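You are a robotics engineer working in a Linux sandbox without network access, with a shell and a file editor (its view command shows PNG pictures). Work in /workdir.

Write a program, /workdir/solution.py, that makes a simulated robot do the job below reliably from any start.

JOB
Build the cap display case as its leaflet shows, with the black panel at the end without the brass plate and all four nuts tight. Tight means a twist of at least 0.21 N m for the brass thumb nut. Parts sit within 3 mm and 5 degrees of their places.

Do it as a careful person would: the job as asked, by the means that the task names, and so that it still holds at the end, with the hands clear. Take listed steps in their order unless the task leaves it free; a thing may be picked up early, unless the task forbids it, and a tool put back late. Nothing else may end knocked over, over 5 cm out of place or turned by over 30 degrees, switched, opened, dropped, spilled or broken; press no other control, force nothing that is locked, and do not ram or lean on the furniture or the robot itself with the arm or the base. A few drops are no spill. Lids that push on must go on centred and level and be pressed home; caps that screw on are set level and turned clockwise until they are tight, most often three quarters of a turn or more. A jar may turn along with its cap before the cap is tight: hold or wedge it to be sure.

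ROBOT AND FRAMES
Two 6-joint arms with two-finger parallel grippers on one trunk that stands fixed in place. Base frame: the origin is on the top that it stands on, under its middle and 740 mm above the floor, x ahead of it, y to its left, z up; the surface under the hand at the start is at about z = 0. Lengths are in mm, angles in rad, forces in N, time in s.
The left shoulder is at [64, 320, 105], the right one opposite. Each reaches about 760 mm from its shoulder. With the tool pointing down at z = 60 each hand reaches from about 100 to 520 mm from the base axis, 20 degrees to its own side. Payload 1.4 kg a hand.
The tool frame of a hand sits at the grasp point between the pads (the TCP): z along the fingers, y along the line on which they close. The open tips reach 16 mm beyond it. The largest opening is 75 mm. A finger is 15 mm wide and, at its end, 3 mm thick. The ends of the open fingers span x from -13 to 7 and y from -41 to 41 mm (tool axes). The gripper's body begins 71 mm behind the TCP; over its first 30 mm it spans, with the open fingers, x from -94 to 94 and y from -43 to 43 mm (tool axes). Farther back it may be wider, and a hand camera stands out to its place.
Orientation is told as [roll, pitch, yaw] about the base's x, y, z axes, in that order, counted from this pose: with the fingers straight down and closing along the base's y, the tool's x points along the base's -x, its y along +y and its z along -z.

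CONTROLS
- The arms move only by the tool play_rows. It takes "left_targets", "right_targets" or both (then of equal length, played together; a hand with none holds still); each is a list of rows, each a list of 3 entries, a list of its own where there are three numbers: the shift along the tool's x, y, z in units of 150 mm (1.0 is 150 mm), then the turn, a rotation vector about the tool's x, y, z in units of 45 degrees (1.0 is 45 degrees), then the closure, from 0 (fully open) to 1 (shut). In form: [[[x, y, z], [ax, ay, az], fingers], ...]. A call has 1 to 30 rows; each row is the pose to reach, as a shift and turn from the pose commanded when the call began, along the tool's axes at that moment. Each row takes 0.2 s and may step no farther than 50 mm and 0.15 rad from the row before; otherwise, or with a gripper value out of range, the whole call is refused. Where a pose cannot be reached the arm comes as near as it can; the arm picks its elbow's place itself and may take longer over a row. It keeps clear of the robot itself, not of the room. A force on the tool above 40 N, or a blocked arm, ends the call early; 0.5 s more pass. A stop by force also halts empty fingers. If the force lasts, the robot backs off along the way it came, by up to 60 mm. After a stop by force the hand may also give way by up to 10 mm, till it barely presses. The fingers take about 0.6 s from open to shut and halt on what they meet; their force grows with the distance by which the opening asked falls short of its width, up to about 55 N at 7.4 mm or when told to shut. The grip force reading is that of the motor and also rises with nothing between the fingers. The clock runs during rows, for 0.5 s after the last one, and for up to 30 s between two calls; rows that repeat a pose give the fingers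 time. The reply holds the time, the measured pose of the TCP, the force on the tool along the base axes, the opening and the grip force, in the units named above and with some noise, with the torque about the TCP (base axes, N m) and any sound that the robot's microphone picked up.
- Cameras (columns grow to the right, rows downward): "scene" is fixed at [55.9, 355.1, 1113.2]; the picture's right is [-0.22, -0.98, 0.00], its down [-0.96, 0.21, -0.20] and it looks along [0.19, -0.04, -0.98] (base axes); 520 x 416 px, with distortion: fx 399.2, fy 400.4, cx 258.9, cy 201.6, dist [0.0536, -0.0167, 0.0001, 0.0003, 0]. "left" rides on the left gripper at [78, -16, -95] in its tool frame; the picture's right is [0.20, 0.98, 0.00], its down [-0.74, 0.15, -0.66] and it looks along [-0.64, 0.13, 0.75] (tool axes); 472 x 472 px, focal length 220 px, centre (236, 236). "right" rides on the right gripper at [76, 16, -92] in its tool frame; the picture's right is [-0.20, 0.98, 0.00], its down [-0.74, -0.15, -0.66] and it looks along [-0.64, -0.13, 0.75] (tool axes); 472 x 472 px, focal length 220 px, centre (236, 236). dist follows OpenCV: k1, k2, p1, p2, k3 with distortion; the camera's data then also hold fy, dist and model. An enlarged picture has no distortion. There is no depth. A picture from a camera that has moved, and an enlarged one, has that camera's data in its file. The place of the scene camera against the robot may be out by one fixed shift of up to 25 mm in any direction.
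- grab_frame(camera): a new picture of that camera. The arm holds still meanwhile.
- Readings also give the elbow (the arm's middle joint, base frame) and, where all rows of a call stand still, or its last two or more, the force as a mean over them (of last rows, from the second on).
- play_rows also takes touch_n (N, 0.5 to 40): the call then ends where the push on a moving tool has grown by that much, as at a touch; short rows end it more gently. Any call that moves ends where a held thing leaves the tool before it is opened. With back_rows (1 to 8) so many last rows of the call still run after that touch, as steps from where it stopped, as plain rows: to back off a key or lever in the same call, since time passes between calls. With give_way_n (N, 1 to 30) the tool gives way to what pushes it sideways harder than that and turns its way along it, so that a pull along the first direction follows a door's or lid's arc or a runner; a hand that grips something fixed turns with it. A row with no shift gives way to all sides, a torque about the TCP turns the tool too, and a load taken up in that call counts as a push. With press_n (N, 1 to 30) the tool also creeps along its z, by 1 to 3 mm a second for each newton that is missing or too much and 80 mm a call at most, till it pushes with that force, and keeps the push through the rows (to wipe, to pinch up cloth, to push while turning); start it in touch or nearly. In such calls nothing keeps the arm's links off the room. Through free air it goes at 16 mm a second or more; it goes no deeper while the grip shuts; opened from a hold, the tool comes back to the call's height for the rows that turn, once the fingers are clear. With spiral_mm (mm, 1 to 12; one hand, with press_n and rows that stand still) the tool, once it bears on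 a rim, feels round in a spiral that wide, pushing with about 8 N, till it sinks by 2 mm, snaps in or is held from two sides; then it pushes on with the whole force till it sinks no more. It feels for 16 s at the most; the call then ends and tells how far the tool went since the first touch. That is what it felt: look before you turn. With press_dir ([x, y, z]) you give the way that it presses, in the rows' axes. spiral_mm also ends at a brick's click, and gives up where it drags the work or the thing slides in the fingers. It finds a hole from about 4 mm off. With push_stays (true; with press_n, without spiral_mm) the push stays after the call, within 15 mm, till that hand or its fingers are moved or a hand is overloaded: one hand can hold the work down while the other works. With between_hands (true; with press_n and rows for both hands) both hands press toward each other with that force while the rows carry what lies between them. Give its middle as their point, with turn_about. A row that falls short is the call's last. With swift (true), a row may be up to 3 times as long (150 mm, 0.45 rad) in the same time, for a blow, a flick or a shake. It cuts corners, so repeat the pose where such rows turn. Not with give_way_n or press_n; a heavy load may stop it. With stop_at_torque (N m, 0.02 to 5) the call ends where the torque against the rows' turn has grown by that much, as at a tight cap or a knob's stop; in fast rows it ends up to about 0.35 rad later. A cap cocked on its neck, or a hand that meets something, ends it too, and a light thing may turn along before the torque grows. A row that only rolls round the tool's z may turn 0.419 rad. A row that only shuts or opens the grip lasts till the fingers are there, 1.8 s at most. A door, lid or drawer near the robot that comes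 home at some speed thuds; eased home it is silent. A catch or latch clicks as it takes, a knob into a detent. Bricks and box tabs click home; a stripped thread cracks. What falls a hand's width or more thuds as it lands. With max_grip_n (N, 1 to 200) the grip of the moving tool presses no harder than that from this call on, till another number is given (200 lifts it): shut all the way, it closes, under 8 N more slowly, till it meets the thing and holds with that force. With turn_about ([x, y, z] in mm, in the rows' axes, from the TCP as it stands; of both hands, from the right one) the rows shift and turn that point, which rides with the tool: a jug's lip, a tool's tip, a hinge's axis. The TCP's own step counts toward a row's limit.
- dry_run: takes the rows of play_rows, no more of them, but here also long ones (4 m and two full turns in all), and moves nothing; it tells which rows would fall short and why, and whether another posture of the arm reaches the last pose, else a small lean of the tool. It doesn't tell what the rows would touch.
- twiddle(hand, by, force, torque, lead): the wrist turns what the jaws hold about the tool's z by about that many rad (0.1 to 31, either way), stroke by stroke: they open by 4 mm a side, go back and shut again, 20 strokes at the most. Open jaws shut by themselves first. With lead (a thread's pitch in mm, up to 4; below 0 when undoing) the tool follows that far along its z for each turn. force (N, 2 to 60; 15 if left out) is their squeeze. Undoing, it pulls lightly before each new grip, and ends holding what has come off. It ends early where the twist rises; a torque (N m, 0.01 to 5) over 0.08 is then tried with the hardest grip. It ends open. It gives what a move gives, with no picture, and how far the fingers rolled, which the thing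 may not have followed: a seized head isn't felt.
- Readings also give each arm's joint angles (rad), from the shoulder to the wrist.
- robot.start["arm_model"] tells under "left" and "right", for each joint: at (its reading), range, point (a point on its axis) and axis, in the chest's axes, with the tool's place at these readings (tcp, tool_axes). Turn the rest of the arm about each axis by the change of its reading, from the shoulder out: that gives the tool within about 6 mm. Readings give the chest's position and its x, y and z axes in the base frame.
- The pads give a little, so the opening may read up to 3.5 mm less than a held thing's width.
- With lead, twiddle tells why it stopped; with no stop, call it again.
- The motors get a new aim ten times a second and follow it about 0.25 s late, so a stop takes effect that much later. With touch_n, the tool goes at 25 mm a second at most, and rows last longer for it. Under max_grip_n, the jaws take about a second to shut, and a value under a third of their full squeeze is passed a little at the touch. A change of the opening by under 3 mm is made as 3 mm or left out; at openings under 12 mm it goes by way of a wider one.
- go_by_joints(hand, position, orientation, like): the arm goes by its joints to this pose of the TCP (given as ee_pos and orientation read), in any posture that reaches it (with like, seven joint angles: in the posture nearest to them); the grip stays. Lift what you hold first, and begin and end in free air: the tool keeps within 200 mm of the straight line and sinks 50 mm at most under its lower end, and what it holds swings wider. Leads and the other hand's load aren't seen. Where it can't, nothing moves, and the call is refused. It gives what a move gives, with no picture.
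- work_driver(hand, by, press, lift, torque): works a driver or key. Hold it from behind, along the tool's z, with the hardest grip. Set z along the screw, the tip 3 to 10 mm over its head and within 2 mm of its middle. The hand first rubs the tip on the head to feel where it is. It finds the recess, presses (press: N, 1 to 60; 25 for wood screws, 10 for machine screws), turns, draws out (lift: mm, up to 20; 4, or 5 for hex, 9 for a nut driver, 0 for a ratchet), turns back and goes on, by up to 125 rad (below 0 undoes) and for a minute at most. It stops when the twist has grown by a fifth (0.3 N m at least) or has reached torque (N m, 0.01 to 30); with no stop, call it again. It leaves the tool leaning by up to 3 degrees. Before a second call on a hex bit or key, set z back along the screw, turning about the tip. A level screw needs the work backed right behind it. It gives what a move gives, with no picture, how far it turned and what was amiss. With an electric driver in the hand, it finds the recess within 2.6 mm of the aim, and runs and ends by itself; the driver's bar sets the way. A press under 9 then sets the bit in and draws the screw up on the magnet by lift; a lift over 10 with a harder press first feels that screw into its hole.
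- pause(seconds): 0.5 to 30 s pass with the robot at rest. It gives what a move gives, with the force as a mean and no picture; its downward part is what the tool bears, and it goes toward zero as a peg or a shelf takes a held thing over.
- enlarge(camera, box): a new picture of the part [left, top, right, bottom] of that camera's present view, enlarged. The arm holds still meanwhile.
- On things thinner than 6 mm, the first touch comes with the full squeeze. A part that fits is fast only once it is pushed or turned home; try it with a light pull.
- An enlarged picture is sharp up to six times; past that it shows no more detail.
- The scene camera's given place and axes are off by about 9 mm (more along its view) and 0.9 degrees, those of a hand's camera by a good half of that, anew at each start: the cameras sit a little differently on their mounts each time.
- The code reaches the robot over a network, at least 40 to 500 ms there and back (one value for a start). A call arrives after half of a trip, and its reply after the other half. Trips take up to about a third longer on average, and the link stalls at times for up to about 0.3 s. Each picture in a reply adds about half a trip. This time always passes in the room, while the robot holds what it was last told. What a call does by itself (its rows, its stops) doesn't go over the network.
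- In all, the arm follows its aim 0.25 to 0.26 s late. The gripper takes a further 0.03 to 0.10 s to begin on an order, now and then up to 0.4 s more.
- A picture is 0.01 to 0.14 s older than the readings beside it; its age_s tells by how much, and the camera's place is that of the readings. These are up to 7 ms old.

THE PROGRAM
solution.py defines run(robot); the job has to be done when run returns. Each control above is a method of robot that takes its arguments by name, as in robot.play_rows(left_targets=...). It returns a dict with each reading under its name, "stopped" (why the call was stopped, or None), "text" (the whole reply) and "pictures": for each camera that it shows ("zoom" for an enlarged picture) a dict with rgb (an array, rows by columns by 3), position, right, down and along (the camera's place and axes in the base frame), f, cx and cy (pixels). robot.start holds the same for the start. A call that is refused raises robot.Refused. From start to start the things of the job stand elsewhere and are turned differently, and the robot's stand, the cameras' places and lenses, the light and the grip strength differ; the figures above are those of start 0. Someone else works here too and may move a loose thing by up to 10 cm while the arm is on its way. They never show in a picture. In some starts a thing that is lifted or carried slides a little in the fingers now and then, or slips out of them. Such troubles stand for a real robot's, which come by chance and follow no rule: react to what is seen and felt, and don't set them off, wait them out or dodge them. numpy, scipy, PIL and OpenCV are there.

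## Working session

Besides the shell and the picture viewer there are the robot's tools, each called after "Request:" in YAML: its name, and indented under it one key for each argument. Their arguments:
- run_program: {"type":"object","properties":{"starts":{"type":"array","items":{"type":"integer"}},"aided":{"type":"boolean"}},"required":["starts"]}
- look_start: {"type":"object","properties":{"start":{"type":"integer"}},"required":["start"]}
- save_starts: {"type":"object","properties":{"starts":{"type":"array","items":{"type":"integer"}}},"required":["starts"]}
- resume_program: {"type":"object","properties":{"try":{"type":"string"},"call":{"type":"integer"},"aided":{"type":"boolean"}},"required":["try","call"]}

Start 0 reads:
t: 0.0
left_ee_pos: [86.5, 640.0, 129.2]
left_orientation: [0.012, 0.005, 0.005]
left_ft_force: [-0.4, 0.3, -0.2]
left_wrist_torque: [0.0, 0.01, 0.02]
left_gripper_width: 75.0
left_grasp_force: 0.1
left_joint angles: [-1.363, 0.279, 0.0, 1.489, 1.361, 1.578, -1.358]
left_elbow: [79.0, 391.1, 358.9]
right_ee_pos: [392.5, -295.9, 127.0]
right_orientation: [0.009, 0.028, -0.006]
right_ft_force: [0.4, 0.4, -0.8]
right_wrist_torque: [0.01, -0.01, -0.03]
right_gripper_width: 75.0
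right_grasp_force: 0.0
right_joint angles: [0.007, 0.438, 0.0, 1.286, 1.445, 1.562, 0.01]
right_elbow: [192.2, -298.9, 344.1]
chest position: [-0.1, 0.1, 104.9]
chest axes: [[1.0, 0.0, 0.0], [0.0, 1.0, 0.0], [0.0, 0.0, 1.0]]
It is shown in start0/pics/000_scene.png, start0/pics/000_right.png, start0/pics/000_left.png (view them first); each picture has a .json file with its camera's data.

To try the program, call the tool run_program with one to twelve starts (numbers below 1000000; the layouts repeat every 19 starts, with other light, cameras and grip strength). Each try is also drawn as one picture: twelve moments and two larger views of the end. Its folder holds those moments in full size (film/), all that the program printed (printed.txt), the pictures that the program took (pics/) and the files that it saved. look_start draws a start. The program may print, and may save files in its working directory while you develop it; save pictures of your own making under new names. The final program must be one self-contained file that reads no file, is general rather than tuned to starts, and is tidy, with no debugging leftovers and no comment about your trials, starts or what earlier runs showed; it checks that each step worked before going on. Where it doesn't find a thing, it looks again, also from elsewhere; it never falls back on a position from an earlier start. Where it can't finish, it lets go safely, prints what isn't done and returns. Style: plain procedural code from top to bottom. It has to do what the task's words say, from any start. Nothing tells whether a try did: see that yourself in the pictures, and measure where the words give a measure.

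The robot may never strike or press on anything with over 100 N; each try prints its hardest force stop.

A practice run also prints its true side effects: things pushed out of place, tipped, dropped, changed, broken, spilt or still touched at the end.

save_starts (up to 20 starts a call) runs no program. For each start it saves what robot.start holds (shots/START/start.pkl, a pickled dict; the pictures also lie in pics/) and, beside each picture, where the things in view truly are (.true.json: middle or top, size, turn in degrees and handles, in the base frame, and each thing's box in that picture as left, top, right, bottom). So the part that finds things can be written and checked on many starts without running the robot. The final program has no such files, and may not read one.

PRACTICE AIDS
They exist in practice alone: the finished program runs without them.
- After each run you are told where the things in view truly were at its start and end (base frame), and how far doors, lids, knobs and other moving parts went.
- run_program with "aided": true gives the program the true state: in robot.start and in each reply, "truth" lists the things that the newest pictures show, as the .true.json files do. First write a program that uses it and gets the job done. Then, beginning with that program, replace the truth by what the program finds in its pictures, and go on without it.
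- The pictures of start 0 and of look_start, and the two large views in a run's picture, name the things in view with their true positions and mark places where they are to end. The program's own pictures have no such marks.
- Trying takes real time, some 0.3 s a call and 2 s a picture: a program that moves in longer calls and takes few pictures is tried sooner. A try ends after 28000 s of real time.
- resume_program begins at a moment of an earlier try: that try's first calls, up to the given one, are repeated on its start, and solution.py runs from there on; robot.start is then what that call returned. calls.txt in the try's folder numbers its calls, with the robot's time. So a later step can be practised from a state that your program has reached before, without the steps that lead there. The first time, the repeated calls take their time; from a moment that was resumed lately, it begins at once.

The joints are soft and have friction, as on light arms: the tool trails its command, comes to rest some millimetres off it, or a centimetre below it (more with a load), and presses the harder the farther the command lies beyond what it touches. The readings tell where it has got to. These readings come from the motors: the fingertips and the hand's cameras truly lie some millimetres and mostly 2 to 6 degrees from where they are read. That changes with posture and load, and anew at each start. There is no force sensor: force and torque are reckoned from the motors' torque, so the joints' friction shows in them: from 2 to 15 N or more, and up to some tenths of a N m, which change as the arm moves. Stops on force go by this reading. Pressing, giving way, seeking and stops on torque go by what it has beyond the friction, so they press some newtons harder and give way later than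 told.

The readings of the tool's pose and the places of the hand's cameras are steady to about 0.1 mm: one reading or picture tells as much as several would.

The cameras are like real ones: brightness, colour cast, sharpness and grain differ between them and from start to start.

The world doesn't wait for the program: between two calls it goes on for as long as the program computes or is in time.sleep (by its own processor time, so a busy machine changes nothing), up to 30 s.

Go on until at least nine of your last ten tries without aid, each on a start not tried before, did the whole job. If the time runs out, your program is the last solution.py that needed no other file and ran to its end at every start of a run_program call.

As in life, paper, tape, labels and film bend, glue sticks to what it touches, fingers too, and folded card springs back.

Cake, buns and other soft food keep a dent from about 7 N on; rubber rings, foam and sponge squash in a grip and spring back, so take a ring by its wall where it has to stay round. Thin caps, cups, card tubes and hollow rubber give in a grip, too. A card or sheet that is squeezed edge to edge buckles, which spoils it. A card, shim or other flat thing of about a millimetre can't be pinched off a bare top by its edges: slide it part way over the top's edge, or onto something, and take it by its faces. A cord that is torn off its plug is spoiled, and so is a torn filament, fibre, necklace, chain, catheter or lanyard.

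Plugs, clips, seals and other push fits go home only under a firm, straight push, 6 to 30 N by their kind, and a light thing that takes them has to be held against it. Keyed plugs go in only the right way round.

```bash
cd /workdir; ls -laR . | head -50; cat start0/pics/*.json; nproc; free -g; python3 -V
```

```text
.:
total 16
drwxr-xr-x  4 agent agent 4096 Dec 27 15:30 .
drwxr-xr-x 22 root  root  4096 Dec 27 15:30 ..
drwxr-xr-x  2 agent agent 4096 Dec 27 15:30 pics
drwxr-xr-x  3 agent agent 4096 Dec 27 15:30 start0

./pics:
total 8
drwxr-xr-x 2 agent agent 4096 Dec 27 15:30 .
drwxr-xr-x 4 agent agent 4096 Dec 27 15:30 ..

./start0:
total 12
drwxr-xr-x 3 agent agent 4096 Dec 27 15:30 .
drwxr-xr-x 4 agent agent 4096 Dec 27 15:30 ..
drwxr-xr-x 2 agent agent 4096 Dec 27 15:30 pics

./start0/pics:
total 844
drwxr-xr-x 2 agent agent   4096 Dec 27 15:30 .
drwxr-xr-x 3 agent agent   4096 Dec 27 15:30 ..
-rw-r--r-- 1 agent agent    191 Jan  1  1970 000_left.json
-rw-r--r-- 1 agent agent 279103 Jan  1  1970 000_left.png
-rw-r--r-- 1 agent agent    193 Jan  1  1970 000_right.json
-rw-r--r-- 1 agent agent 277030 Jan  1  1970 000_right.png
-rw-r--r-- 1 agent agent    272 Jan  1  1970 000_scene.json
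-rw-r--r-- 1 agent agent 278896 Jan  1  1970 000_scene.png
{"position": [9.7, 622.0, 223.6], "right": [-0.2081, 0.978, 0.013], "down": [0.7418, 0.1491, 0.6539], "along": [0.6376, 0.1457, -0.7565], "f": 219.5, "cx": 236.0, "cy": 236.0, "age_s": 0.063}{"position": [319.2, -279.9, 222.0], "right": [0.208, 0.9782, 0.0026], "down": [0.7562, -0.1625, 0.634], "along": [0.6205, -0.13, -0.7734], "f": 219.5, "cx": 236.0, "cy": 236.0, "age_s": 0.084}{"position": [55.9, 355.1, 1113.2], "right": [-0.2174, -0.9761, 0.0], "down": [-0.9568, 0.2131, -0.1977], "along": [0.193, -0.043, -0.9803], "f": 399.2, "cx": 258.9, "cy": 201.6, "fy": 400.4, "dist": [0.0536, -0.0167, 0.0001, 0.0003, 0], "model": "radial", "age_s": 0.078}2
               total        used        free      shared  buff/cache   available
Mem:               3           0           3           0           0           3
Swap:              0           0           0
Python 3.13.15
```

View /workdir/start0/pics/000_scene.png

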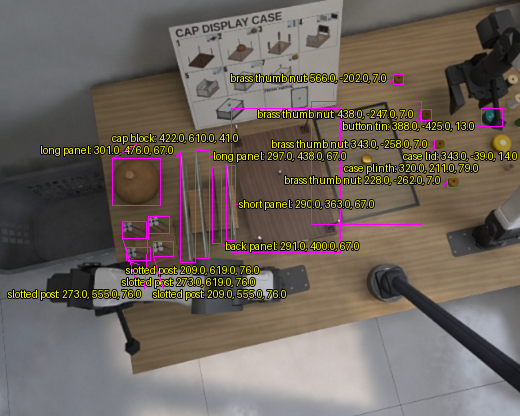

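View /workdir/start0/pics/000_right.png

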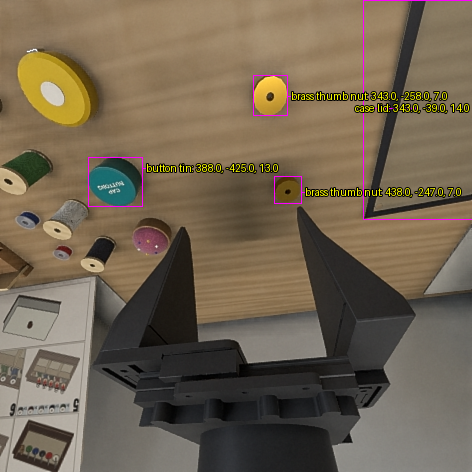

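View /workdir/start0/pics/000_left.png

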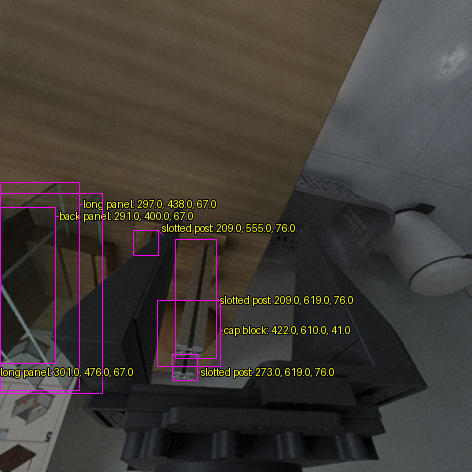

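Request:
save_starts:
  starts: [0,1,2,3,4,5,6,7,8,9,10,11,12,13,14,15,16,17,18]

```text
shots/0: start.pkl, pics/000_scene.true.json, pics/000_right.true.json, pics/000_left.true.json
shots/1: start.pkl, pics/000_scene.true.json, pics/000_right.true.json, pics/000_left.true.json
shots/2: start.pkl, pics/000_scene.true.json, pics/000_right.true.json, pics/000_left.true.json
shots/3: start.pkl, pics/000_scene.true.json, pics/000_right.true.json, pics/000_left.true.json
shots/4: start.pkl, pics/000_scene.true.json, pics/000_right.true.json, pics/000_left.true.json
shots/5: start.pkl, pics/000_scene.true.json, pics/000_right.true.json, pics/000_left.true.json
shots/6: start.pkl, pics/000_scene.true.json, pics/000_right.true.json, pics/000_left.true.json
shots/7: start.pkl, pics/000_scene.true.json, pics/000_right.true.json, pics/000_left.true.json
shots/8: start.pkl, pics/000_scene.true.json, pics/000_right.true.json, pics/000_left.true.json
shots/9: start.pkl, pics/000_scene.true.json, pics/000_right.true.json, pics/000_left.true.json
shots/10: start.pkl, pics/000_scene.true.json, pics/000_right.true.json, pics/000_left.true.json
shots/11: start.pkl, pics/000_scene.true.json, pics/000_right.true.json, pics/000_left.true.json
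shots/12: start.pkl, pics/000_scene.true.json, pics/000_right.true.json, pics/000_left.true.json
start 13: the simulator could not run this start; take another
shots/14: start.pkl, pics/000_scene.true.json, pics/000_right.true.json, pics/000_left.true.json
start 15: the simulator could not run this start; take another
shots/16: start.pkl, pics/000_scene.true.json, pics/000_right.true.json, pics/000_left.true.json
shots/17: start.pkl, pics/000_scene.true.json, pics/000_right.true.json, pics/000_left.true.json
shots/18: start.pkl, pics/000_scene.true.json, pics/000_right.true.json, pics/000_left.true.json
```

```bash
cd /workdir; cat > solution.py <<'E'
def run(robot):
    print(robot.start.keys())
    print(robot.start['text'])
    print(robot.start['arm_model'])
    print(robot.start.get('truth'))
    print([m for m in dir(robot) if not m.startswith('_')])
    for box in ([165,0,350,140],[170,20,260,92],[250,10,340,82],[180,70,270,142],[255,60,345,132],[210,100,360,250],[100,140,250,280],[300,90,460,230],[110,205,190,275]):
        r=robot.enlarge(camera='scene',box=box)
        print(r['text'])
        print({k:(v if k!='rgb' else v.shape) for k,v in r['pictures']['zoom'].items()})
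E
```

```text
(no output)
```

Request:
run_program:
  starts: [0]
  aided: true

```text
start 0: the program ran to its end; ended at 2 s after 9 calls; force stops 0; side effects: none; picture: runs/002_start0/film.png
truly, at the start (base frame, mm): case plinth middle [320.0, 211.0, 79.0], turned -90.0 degrees; slotted post middle [209.0, 619.0, 76.0], turned -90.0 degrees; slotted post middle [273.0, 619.0, 76.0], turned -90.0 degrees; slotted post middle [209.0, 555.0, 76.0], turned -90.0 degrees; slotted post middle [273.0, 555.0, 76.0], turned -90.0 degrees; short panel middle [290.0, 363.0, 67.0], turned -5.0 degrees; back panel middle [291.0, 400.0, 67.0], turned -6.0 degrees; long panel middle [297.0, 438.0, 67.0], turned -5.0 degrees; long panel middle [301.0, 476.0, 67.0], turned -5.0 degrees; cap block middle [422.0, 610.0, 41.0], turned -149.0 degrees; case lid middle [343.0, -39.0, 14.0], turned -89.0 degrees; brass thumb nut middle [228.0, -262.0, 7.0], turned 114.0 degrees; brass thumb nut middle [343.0, -258.0, 7.0], turned 48.0 degrees; brass thumb nut middle [566.0, -202.0, 7.0], turned -19.0 degrees; brass thumb nut middle [438.0, -247.0, 7.0], turned -150.0 degrees; button tin middle [388.0, -425.0, 13.0], turned -90.0 degrees
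truly, at the end (base frame, mm): case plinth middle [320.0, 211.0, 79.0], turned -90.0 degrees; slotted post middle [209.0, 619.0, 76.0], turned -90.0 degrees; slotted post middle [273.0, 619.0, 76.0], turned -90.0 degrees; slotted post middle [209.0, 555.0, 76.0], turned -90.0 degrees; slotted post middle [273.0, 555.0, 76.0], turned -90.0 degrees; short panel middle [290.0, 363.0, 67.0], turned -5.0 degrees; back panel middle [291.0, 400.0, 67.0], turned -6.0 degrees; long panel middle [297.0, 438.0, 67.0], turned -5.0 degrees; long panel middle [301.0, 476.0, 67.0], turned -5.0 degrees; cap block middle [422.0, 610.0, 41.0], turned -149.0 degrees; case lid middle [343.0, -39.0, 14.0], turned -89.0 degrees; brass thumb nut middle [228.0, -262.0, 7.0], turned 114.0 degrees; brass thumb nut middle [343.0, -258.0, 7.0], turned 48.0 degrees; brass thumb nut middle [566.0, -202.0, 7.0], turned -19.0 degrees; brass thumb nut middle [438.0, -247.0, 7.0], turned -150.0 degrees; button tin middle [388.0, -425.0, 13.0], turned -90.0 degrees
 'f': 1126.3, 'cx': 263.8, 'cy': 575.0, 'age_s': 0.068, 'rgb': (417, 520, 3)}
5.81 times; it has an f, cx and cy of its own
{'position': array([  55.9,  355.1, 1113.2]), 'right': array([-0.2174, -0.9761,  0.    ]), 'down': array([-0.9568,  0.2131, -0.1977]), 'along': array([ 0.193 , -0.043 , -0.9803]), 'f': 2320.8, 'cx': 513.7, 'cy': 1045.3, 'age_s': 0.068, 'rgb': (417, 520, 3)}
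5.82 times; it has an f, cx and cy of its own
{'position': array([  55.9,  355.1, 1113.2]), 'right': array([-0.2174, -0.9761,  0.    ]), 'down': array([-0.9568,  0.2131, -0.1977]), 'along': array([ 0.193 , -0.043 , -0.9803]), 'f': 2323.0, 'cx': 51.4, 'cy': 1102.8, 'age_s': 0.079, 'rgb': (417, 520, 3)}
5.80 times; it has an f, cx and cy of its own
{'position': array([  55.9,  355.1, 1113.2]), 'right': array([-0.2174, -0.9761,  0.    ]), 'down': array([-0.9568,  0.2131, -0.1977]), 'along': array([ 0.193 , -0.043 , -0.9803]), 'f': 2314.5, 'cx': 455.7, 'cy': 758.7, 'age_s': 0.079, 'rgb': (417, 520, 3)}
5.80 times; it has an f, cx and cy of its own
{'position': array([  55.9,  355.1, 1113.2]), 'right': array([-0.2174, -0.9761,  0.    ]), 'down': array([-0.9568,  0.2131, -0.1977]), 'along': array([ 0.193 , -0.043 , -0.9803]), 'f': 2314.5, 'cx': 22.7, 'cy': 815.5, 'age_s': 0.079, 'rgb': (417, 520, 3)}
2.80 times; it has an f, cx and cy of its own
{'position': array([  55.9,  355.1, 1113.2]), 'right': array([-0.2174, -0.9761,  0.    ]), 'down': array([-0.9568,  0.2131, -0.1977]), 'along': array([ 0.193 , -0.043 , -0.9803]), 'f': 1117.0, 'cx': 187.4, 'cy': 282.3, 'age_s': 0.069, 'rgb': (417, 520, 3)}
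3.00 times; it has an f, cx and cy of its own
{'position': array([  55.9,  355.1, 1113.2]), 'right': array([-0.2174, -0.9761,  0.    ]), 'down': array([-0.9568,  0.2131, -0.1977]), 'along': array([ 0.193 , -0.043 , -0.9803]), 'f': 1195.9, 'cx': 509.3, 'cy': 183.6, 'age_s': 0.079, 'rgb': (417, 520, 3)}
3.00 times; it has an f, cx and cy of its own
{'position': array([  55.9,  355.1, 1113.2]), 'right': array([-0.2174, -0.9761,  0.    ]), 'down': array([-0.9568,  0.2131, -0.1977]), 'along': array([ 0.193 , -0.043 , -0.9803]), 'f': 1198.0, 'cx': -99.4, 'cy': 332.3, 'age_s': 0.09, 'rgb': (417, 520, 3)}
6.00 times; it has an f, cx and cy of its own
{'position': array([  55.9,  355.1, 1113.2]), 'right': array([-0.2174, -0.9761,  0.    ]), 'down': array([-0.9568,  0.2131, -0.1977]), 'along': array([ 0.193 , -0.043 , -0.9803]), 'f': 2393.3, 'cx': 909.2, 'cy': -20.2, 'age_s': 0.09, 'rgb': (417, 520, 3)}
```

```bash
cd /workdir; ls -R runs | head -50; head -c 7000 runs/002_start0/printed.txt; cat shots/0/pics/000_scene.true.json
```

```text
runs:
002_start0

runs/002_start0:
calls.txt
film
film.png
pics
printed.txt
solution.py

runs/002_start0/film:
00_0s.png
01_0s.png
02_0s.png
03_0s.png
04_0s.png
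05_0s.png
06_2s.png
07_2s.png
08_2s.png
09_2s.png
10_2s.png
11_2s.png

runs/002_start0/pics:
000_left.json
000_left.png
000_right.json
000_right.png
000_scene.json
000_scene.png
001_zoom.json
001_zoom.png
002_zoom.json
002_zoom.png
003_zoom.json
003_zoom.png
004_zoom.json
004_zoom.png
005_zoom.json
005_zoom.png
006_zoom.json
006_zoom.png
007_zoom.json
007_zoom.png
008_zoom.json
008_zoom.png
009_zoom.json
009_zoom.png
dict_keys(['stopped', 'text', 't', 'left_ee_pos', 'left_orientation', 'left_ft_force', 'left_wrist_torque', 'left_gripper_width', 'left_grasp_force', 'left_joint angles', 'left_elbow', 'right_ee_pos', 'right_orientation', 'right_ft_force', 'right_wrist_torque', 'right_gripper_width', 'right_grasp_force', 'right_joint angles', 'right_elbow', 'chest position', 'chest axes', 'truth', 'pictures', 'arm_model'])
t: 0.0
left_ee_pos: [86.5, 640.0, 129.2]
left_orientation: [0.012, 0.005, 0.005]
left_ft_force: [-0.4, 0.3, -0.2]
left_wrist_torque: [0.0, 0.01, 0.02]
left_gripper_width: 75.0
left_grasp_force: 0.1
left_joint angles: [-1.363, 0.279, 0.0, 1.489, 1.361, 1.578, -1.358]
left_elbow: [79.0, 391.1, 358.9]
right_ee_pos: [392.5, -295.9, 127.0]
right_orientation: [0.009, 0.028, -0.006]
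right_ft_force: [0.4, 0.4, -0.8]
right_wrist_torque: [0.01, -0.01, -0.03]
right_gripper_width: 75.0
right_grasp_force: 0.0
right_joint angles: [0.007, 0.438, 0.0, 1.286, 1.445, 1.562, 0.01]
right_elbow: [192.2, -298.9, 344.1]
chest position: [-0.1, 0.1, 104.9]
chest axes: [[1.0, 0.0, 0.0], [0.0, 1.0, 0.0], [0.0, 0.0, 1.0]]
{'left': {'at': [-1.36293, 0.27995, 0.0, 1.48929, 1.36153, 1.57813, -1.35717], 'range': [[-2.58309, 3.01942], [-1.53589, 2.05949], [0.0, 0.0], [0.03491, 3.05433], [-1.53589, 1.53589], [0.03491, 3.10669], [-2.05949, 2.05949]], 'point': [[60.0, 300.0, -40.9], [64.2, 319.6, 0.0], [64.2, 319.6, 0.0], [79.2, 390.9, 253.8], [131.2, 637.5, 264.3], [139.5, 677.0, 190.7], [131.2, 638.7, 155.0]], 'axis': [[0.0, 0.0, -1.0], [-0.9785, 0.2063, 0.0], [0.0, 0.0, 0.0], [-0.9785, 0.2063, 0.0], [-0.9785, 0.2063, 0.0], [0.2063, 0.9784, 0.0108], [0.0049, -0.012, 0.9999]], 'slides': [False, False, False, False, False, False, False], 'tcp': [86.5, 640.1, 24.2], 'tool_axes': [[-1.0, -0.0058, 0.0049], [-0.0057, 0.9999, 0.0121], [-0.0049, 0.012, -0.9999]]}, 'right': {'at': [0.00681, 0.43808, 0.0, 1.28631, 1.44426, 1.56259, 0.01134], 'range': [[-2.58309, 3.01942], [-1.53589, 2.05949], [0.0, 0.0], [0.03491, 3.05433], [-1.53589, 1.53589], [0.03491, 3.10669], [-2.05949, 2.05949]], 'point': [[60.0, -300.0, -40.9], [80.0, -299.8, 0.0], [80.0, -299.8, 0.0], [192.0, -299.1, 239.1], [443.3, -297.4, 260.9], [480.8, -297.1, 185.8], [440.3, -297.1, 151.6]], 'axis': [[0.0, 0.0, 1.0], [-0.0068, 1.0, 0.0], [0.0, 0.0, 0.0], [-0.0068, 1.0, 0.0], [-0.0068, 1.0, 0.0], [-0.9996, -0.0068, 0.0272], [-0.0273, 0.008, -0.9996]], 'slides': [False, False, False, False, False, False, False], 'tcp': [392.7, -295.9, 21.9], 'tool_axes': [[-0.9996, 0.0045, 0.0273], [0.0047, 1.0, 0.0079], [-0.0273, 0.008, -0.9996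]]}}
[{'name': 'case plinth', 'centre': [320.0, 211.0, 79.0], 'size': [232.0, 329.0, 158.0], 'yaw': -90.0, 'tilt': 0, 'foot_top_z': [0.0, 158.0]}, {'name': 'slotted post', 'centre': [209.0, 619.0, 76.0], 'size': [22.0, 22.0, 128.0], 'yaw': -90.0, 'tilt': 0, 'foot_top_z': [12.0, 140.0]}, {'name': 'slotted post', 'centre': [273.0, 619.0, 76.0], 'size': [22.0, 22.0, 128.0], 'yaw': -90.0, 'tilt': 0, 'foot_top_z': [12.0, 140.0]}, {'name': 'slotted post', 'centre': [209.0, 555.0, 76.0], 'size': [22.0, 22.0, 128.0], 'yaw': -90.0, 'tilt': 0, 'foot_top_z': [12.0, 140.0]}, {'name': 'slotted post', 'centre': [273.0, 555.0, 76.0], 'size': [22.0, 22.0, 128.0], 'yaw': -90.0, 'tilt': 0, 'foot_top_z': [12.0, 140.0]}, {'name': 'short panel', 'centre': [290.0, 363.0, 67.0], 'size': [182.0, 3.0, 119.0], 'yaw': -5.0, 'tilt': 3, 'foot_top_z': [8.0, 127.0]}, {'name': 'back panel', 'centre': [291.0, 400.0, 67.0], 'size': [182.0, 3.0, 119.0], 'yaw': -6.0, 'tilt': 4, 'foot_top_z': [8.0, 127.0]}, {'name': 'long panel', 'centre': [297.0, 438.0, 67.0], 'size': [278.0, 3.0, 119.0], 'yaw': -5.0, 'tilt': 3, 'foot_top_z': [8.0, 127.0]}, {'name': 'long panel', 'centre': [301.0, 476.0, 67.0], 'size': [278.0, 3.0, 119.0], 'yaw': -5.0, 'tilt': 3, 'foot_top_z': [8.0, 127.0]}, {'name': 'cap block', 'centre': [422.0, 610.0, 41.0], 'size': [132.0, 132.0, 82.0], 'yaw': -149.0, 'tilt': 0, 'foot_top_z': [0.0, 82.0]}, {'name': 'case lid', 'centre': [343.0, -39.0, 14.0], 'size': [228.0, 324.0, 28.0], 'yaw': -89.0, 'tilt': 0, 'foot_top_z': [0.0, 28.0]}, {'name': 'brass thumb nut', 'centre': [228.0, -262.0, 7.0], 'size': [28.0, 28.0, 14.0], 'yaw': 114.0, 'tilt': 0, 'foot_top_z': [0.0, 14.0]}, {'name': 'brass thumb nut', 'centre': [343.0, -258.0, 7.0], 'size': [28.0, 28.0, 14.0], 'yaw': 48.0, 'tilt': 0, 'foot_top_z':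 [0.0, 14.0]}, {'name': 'brass thumb nut', 'centre': [566.0, -202.0, 7.0], 'size': [28.0, 28.0, 14.0], 'yaw': -19.0, 'tilt': 0, 'foot_top_z': [0.0, 14.0]}, {'name': 'brass thumb nut', 'centre': [438.0, -247.0, 7.0], 'size': [28.0, 28.0, 14.0], 'yaw': -150.0, 'tilt': 0, 'foot_top_z': [0.0, 14.0]}, {'name': 'button tin', 'centre': [388.0, -425.0, 13.0], 'size': [46.0, 46.0, 25.0], 'yaw': -90.0, 'tilt': 0, 'foot_top_z': [0.0, 25.0]}]
['Refused', 'start']
2.82 times; it has an f, cx and cy of its own
{'position': array([  55.9,  355.1, 1113.2]), 'right': array([-0.2174, -0.9761,  0.    ]), 'down': array([-0.9568,  0.2131, -0.1977]), 'along': array([ 0.193 , -0.043 , -0.9803]), 'f': 1126.3, 'cx': 263.8, 'cy': 575.0, 'age_s': 0.068, 'rgb': (417, 520, 3)}
5.81 times; it has an f, cx and cy of its own
{'position': array([  55.9,  355.1, 1113.2]), 'right': array([-0.2174, -0.9761,  0.    ]), 'down': array([-0.9568,  0.2131, -0.1977]), 'along': array([ 0.193 , -0.043 , -0.9803]), 'f': 2320.8, 'cx': 513.7, 'cy': 1045.3, 'age_s': 0.068, 'rgb': (417, 520, 3)}
5.82 times; it has an f, cx and cy of its own
{'position': array([  55.9,  355.1, 1113.2]), 'right': array([-0.2174, -0.9761,  0.    ]), 'down': array([-0.9568,  0.2131, -0.1977]), 'along': array([ 0.193 , -0.043 , -0.9803]), 'f': 2323.0, 'cx': 51.4, 'cy': 1102.8, 'age_s': 0.079, 'rgb': (417, 520, 3)}
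5.80 times; it has an f, cx and cy of its own
{'position': array([  55.9,  355.1, 1113.2]), 'right': array([-0.2174, -0.9761,  0.    ]), 'down': array([-0.9568,  0.2131, -0.1977]), 'along': array([ 0.193 , -0.043 , -0.9803]), 'f': 2314.5, 'cx': 455.7, 'cy': 758.7, 'age_s': 0.079, 'rgb': (417, 520, 3)}
5.80 times; it has an f, cx and cy of its own
{'position': array([  55.9,  355.1, 1113.2]), 'right': array([-0.2174, -0.9761,  0.    ]), 'down': array([-0.9568,  0.2131, -0.1977]), 'along': array([ 0.193 , -0.043 , -0.9803]), 'f': 2314.5, 'cx': 22.7, 'cy': 815.5, 'age_s': 0.079, 'rgb': (417, 520, 3)}
2.80 times; it has an f, cx and cy of its own
{'position': array([  55.9,  355.1, 1113.2]), 'right': array([-0.2174, -0.9761,  0.    ]), 'down': array([-0.9568,  0.2131, -0.1977]), 'along': array([ 0.193 , -0.043 , -0.9803]), 'f': 1117.0, 'cx': 187.4, 'cy': 282.3, 'age_s': 0.069, 'rgb': (417, 520, 3)}
3.00 times; it has an f, cx and cy of its own
{'position': array([  55.9,  355.1, 1113.2]), 'right': array([-0.2174, -0.9761,  0.    ]), 'down': array([-0.9568,  0.2131, -0.1977]), 'along': array([ 0.193 , -0.043 , -0.9803]), 'f': 1195.9, 'cx': 509.3, 'cy': 183.6, 'age_s': 0.079, 'rgb': (417, 520, 3)}
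3.00 times; it has an f, cx a{"time_s": 0.0, "things": [{"name": "case plinth", "centre": [320.0, 211.0, 79.0], "size": [232.0, 329.0, 158.0], "yaw": -90.0, "tilt": 0, "foot_top_z": [0.0, 158.0], "box": [231, 108, 340, 252]}, {"name": "slotted post", "centre": [209.0, 619.0, 76.0], "size": [22.0, 22.0, 128.0], "yaw": -90.0, "tilt": 0, "foot_top_z": [12.0, 140.0], "box": [126, 247, 150, 260]}, {"name": "slotted post", "centre": [273.0, 619.0, 76.0], "size": [22.0, 22.0, 128.0], "yaw": -90.0, "tilt": 0, "foot_top_z": [12.0, 140.0], "box": [122, 221, 146, 238]}, {"name": "slotted post", "centre": [209.0, 555.0, 76.0], "size": [22.0, 22.0, 128.0], "yaw": -90.0, "tilt": 0, "foot_top_z": [12.0, 140.0], "box": [153, 241, 173, 256]}, {"name": "slotted post", "centre": [273.0, 555.0, 76.0], "size": [22.0, 22.0, 128.0], "yaw": -90.0, "tilt": 0, "foot_top_z": [12.0, 140.0], "box": [148, 216, 169, 233]}, {"name": "short panel", "centre": [290.0, 363.0, 67.0], "size": [182.0, 3.0, 119.0], "yaw": -5.0, "tilt": 3, "foot_top_z": [8.0, 127.0], "box": [226, 165, 235, 240]}, {"name": "back panel", "centre": [291.0, 400.0, 67.0], "size": [182.0, 3.0, 119.0], "yaw": -6.0, "tilt": 4, "foot_top_z": [8.0, 127.0], "box": [212, 167, 221, 243]}, {"name": "long panel", "centre": [297.0, 438.0, 67.0], "size": [278.0, 3.0, 119.0], "yaw": -5.0, "tilt": 3, "foot_top_z": [8.0, 127.0], "box": [195, 150, 209, 258]}, {"name": "long panel", "centre": [301.0, 476.0, 67.0], "size": [278.0, 3.0, 119.0], "yaw": -5.0, "tilt": 3, "foot_top_z": [8.0, 127.0], "box": [180, 151, 195, 262]}, {"name": "cap block", "centre": [422.0, 610.0, 41.0], "size": [132.0, 132.0, 82.0], "yaw": -149.0, "tilt": 0, "foot_top_z": [0.0, 82.0], "box": [112, 158, 160, 205]}, {"name": "case lid", "centre": [343.0, -39.0, 14.0], "size": [228.0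, 324.0, 28.0], "yaw": -89.0, "tilt": 0, "foot_top_z": [0.0, 28.0], "box": [311, 101, 421, 224]}, {"name": "brass thumb nut", "centre": [228.0, -262.0, 7.0], "size": [28.0, 28.0, 14.0], "yaw": 114.0, "tilt": 0, "foot_top_z": [0.0, 14.0], "box": [447, 177, 459, 187]}, {"name": "brass thumb nut", "centre": [343.0, -258.0, 7.0], "size": [28.0, 28.0, 14.0], "yaw": 48.0, "tilt": 0, "foot_top_z": [0.0, 14.0], "box": [434, 139, 445, 149]}, {"name": "brass thumb nut", "centre": [566.0, -202.0, 7.0], "size": [28.0, 28.0, 14.0], "yaw": -19.0, "tilt": 0, "foot_top_z": [0.0, 14.0], "box": [393, 74, 403, 84]}, {"name": "brass thumb nut", "centre": [438.0, -247.0, 7.0], "size": [28.0, 28.0, 14.0], "yaw": -150.0, "tilt": 0, "foot_top_z": [0.0, 14.0], "box": [420, 109, 431, 120]}, {"name": "button tin", "centre": [388.0, -425.0, 13.0], "size": [46.0, 46.0, 25.0], "yaw": -90.0, "tilt": 0, "foot_top_z": [0.0, 25.0], "box": [481, 108, 502, 126]}]}
```

```bash
cd /workdir; mkdir -p tmp; cat > mont.py <<'E'
import sys
from PIL import Image
def mont(files,out,cols=2,scale=1.0):
    ims=[Image.open(f).convert('RGB') for f in files]
    ims=[i.resize((int(i.width*scale),int(i.height*scale)),Image.LANCZOS) for i in ims]
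    w=max(i.width for i in ims);h=max(i.height for i in ims)
    rows=(len(ims)+cols-1)//cols
    M=Image.new('RGB',(w*cols,h*rows))
    for k,i in enumerate(ims): M.paste(i,((k%cols)*w,(k//cols)*h))
    M.save(out)
if __name__=='__main__':
    mont(sys.argv[4:],sys.argv[1],int(sys.argv[2]),float(sys.argv[3]))
E
P=runs/002_start0/pics; python3 mont.py tmp/a.png 2 1.5 $P/00[2-5]_zoom.png; python3 mont.py tmp/b.png 2 1.5 $P/00[6-9]_zoom.png; python3 mont.py tmp/c.png 1 2 $P/001_zoom.png
```

```text
(no output)
```

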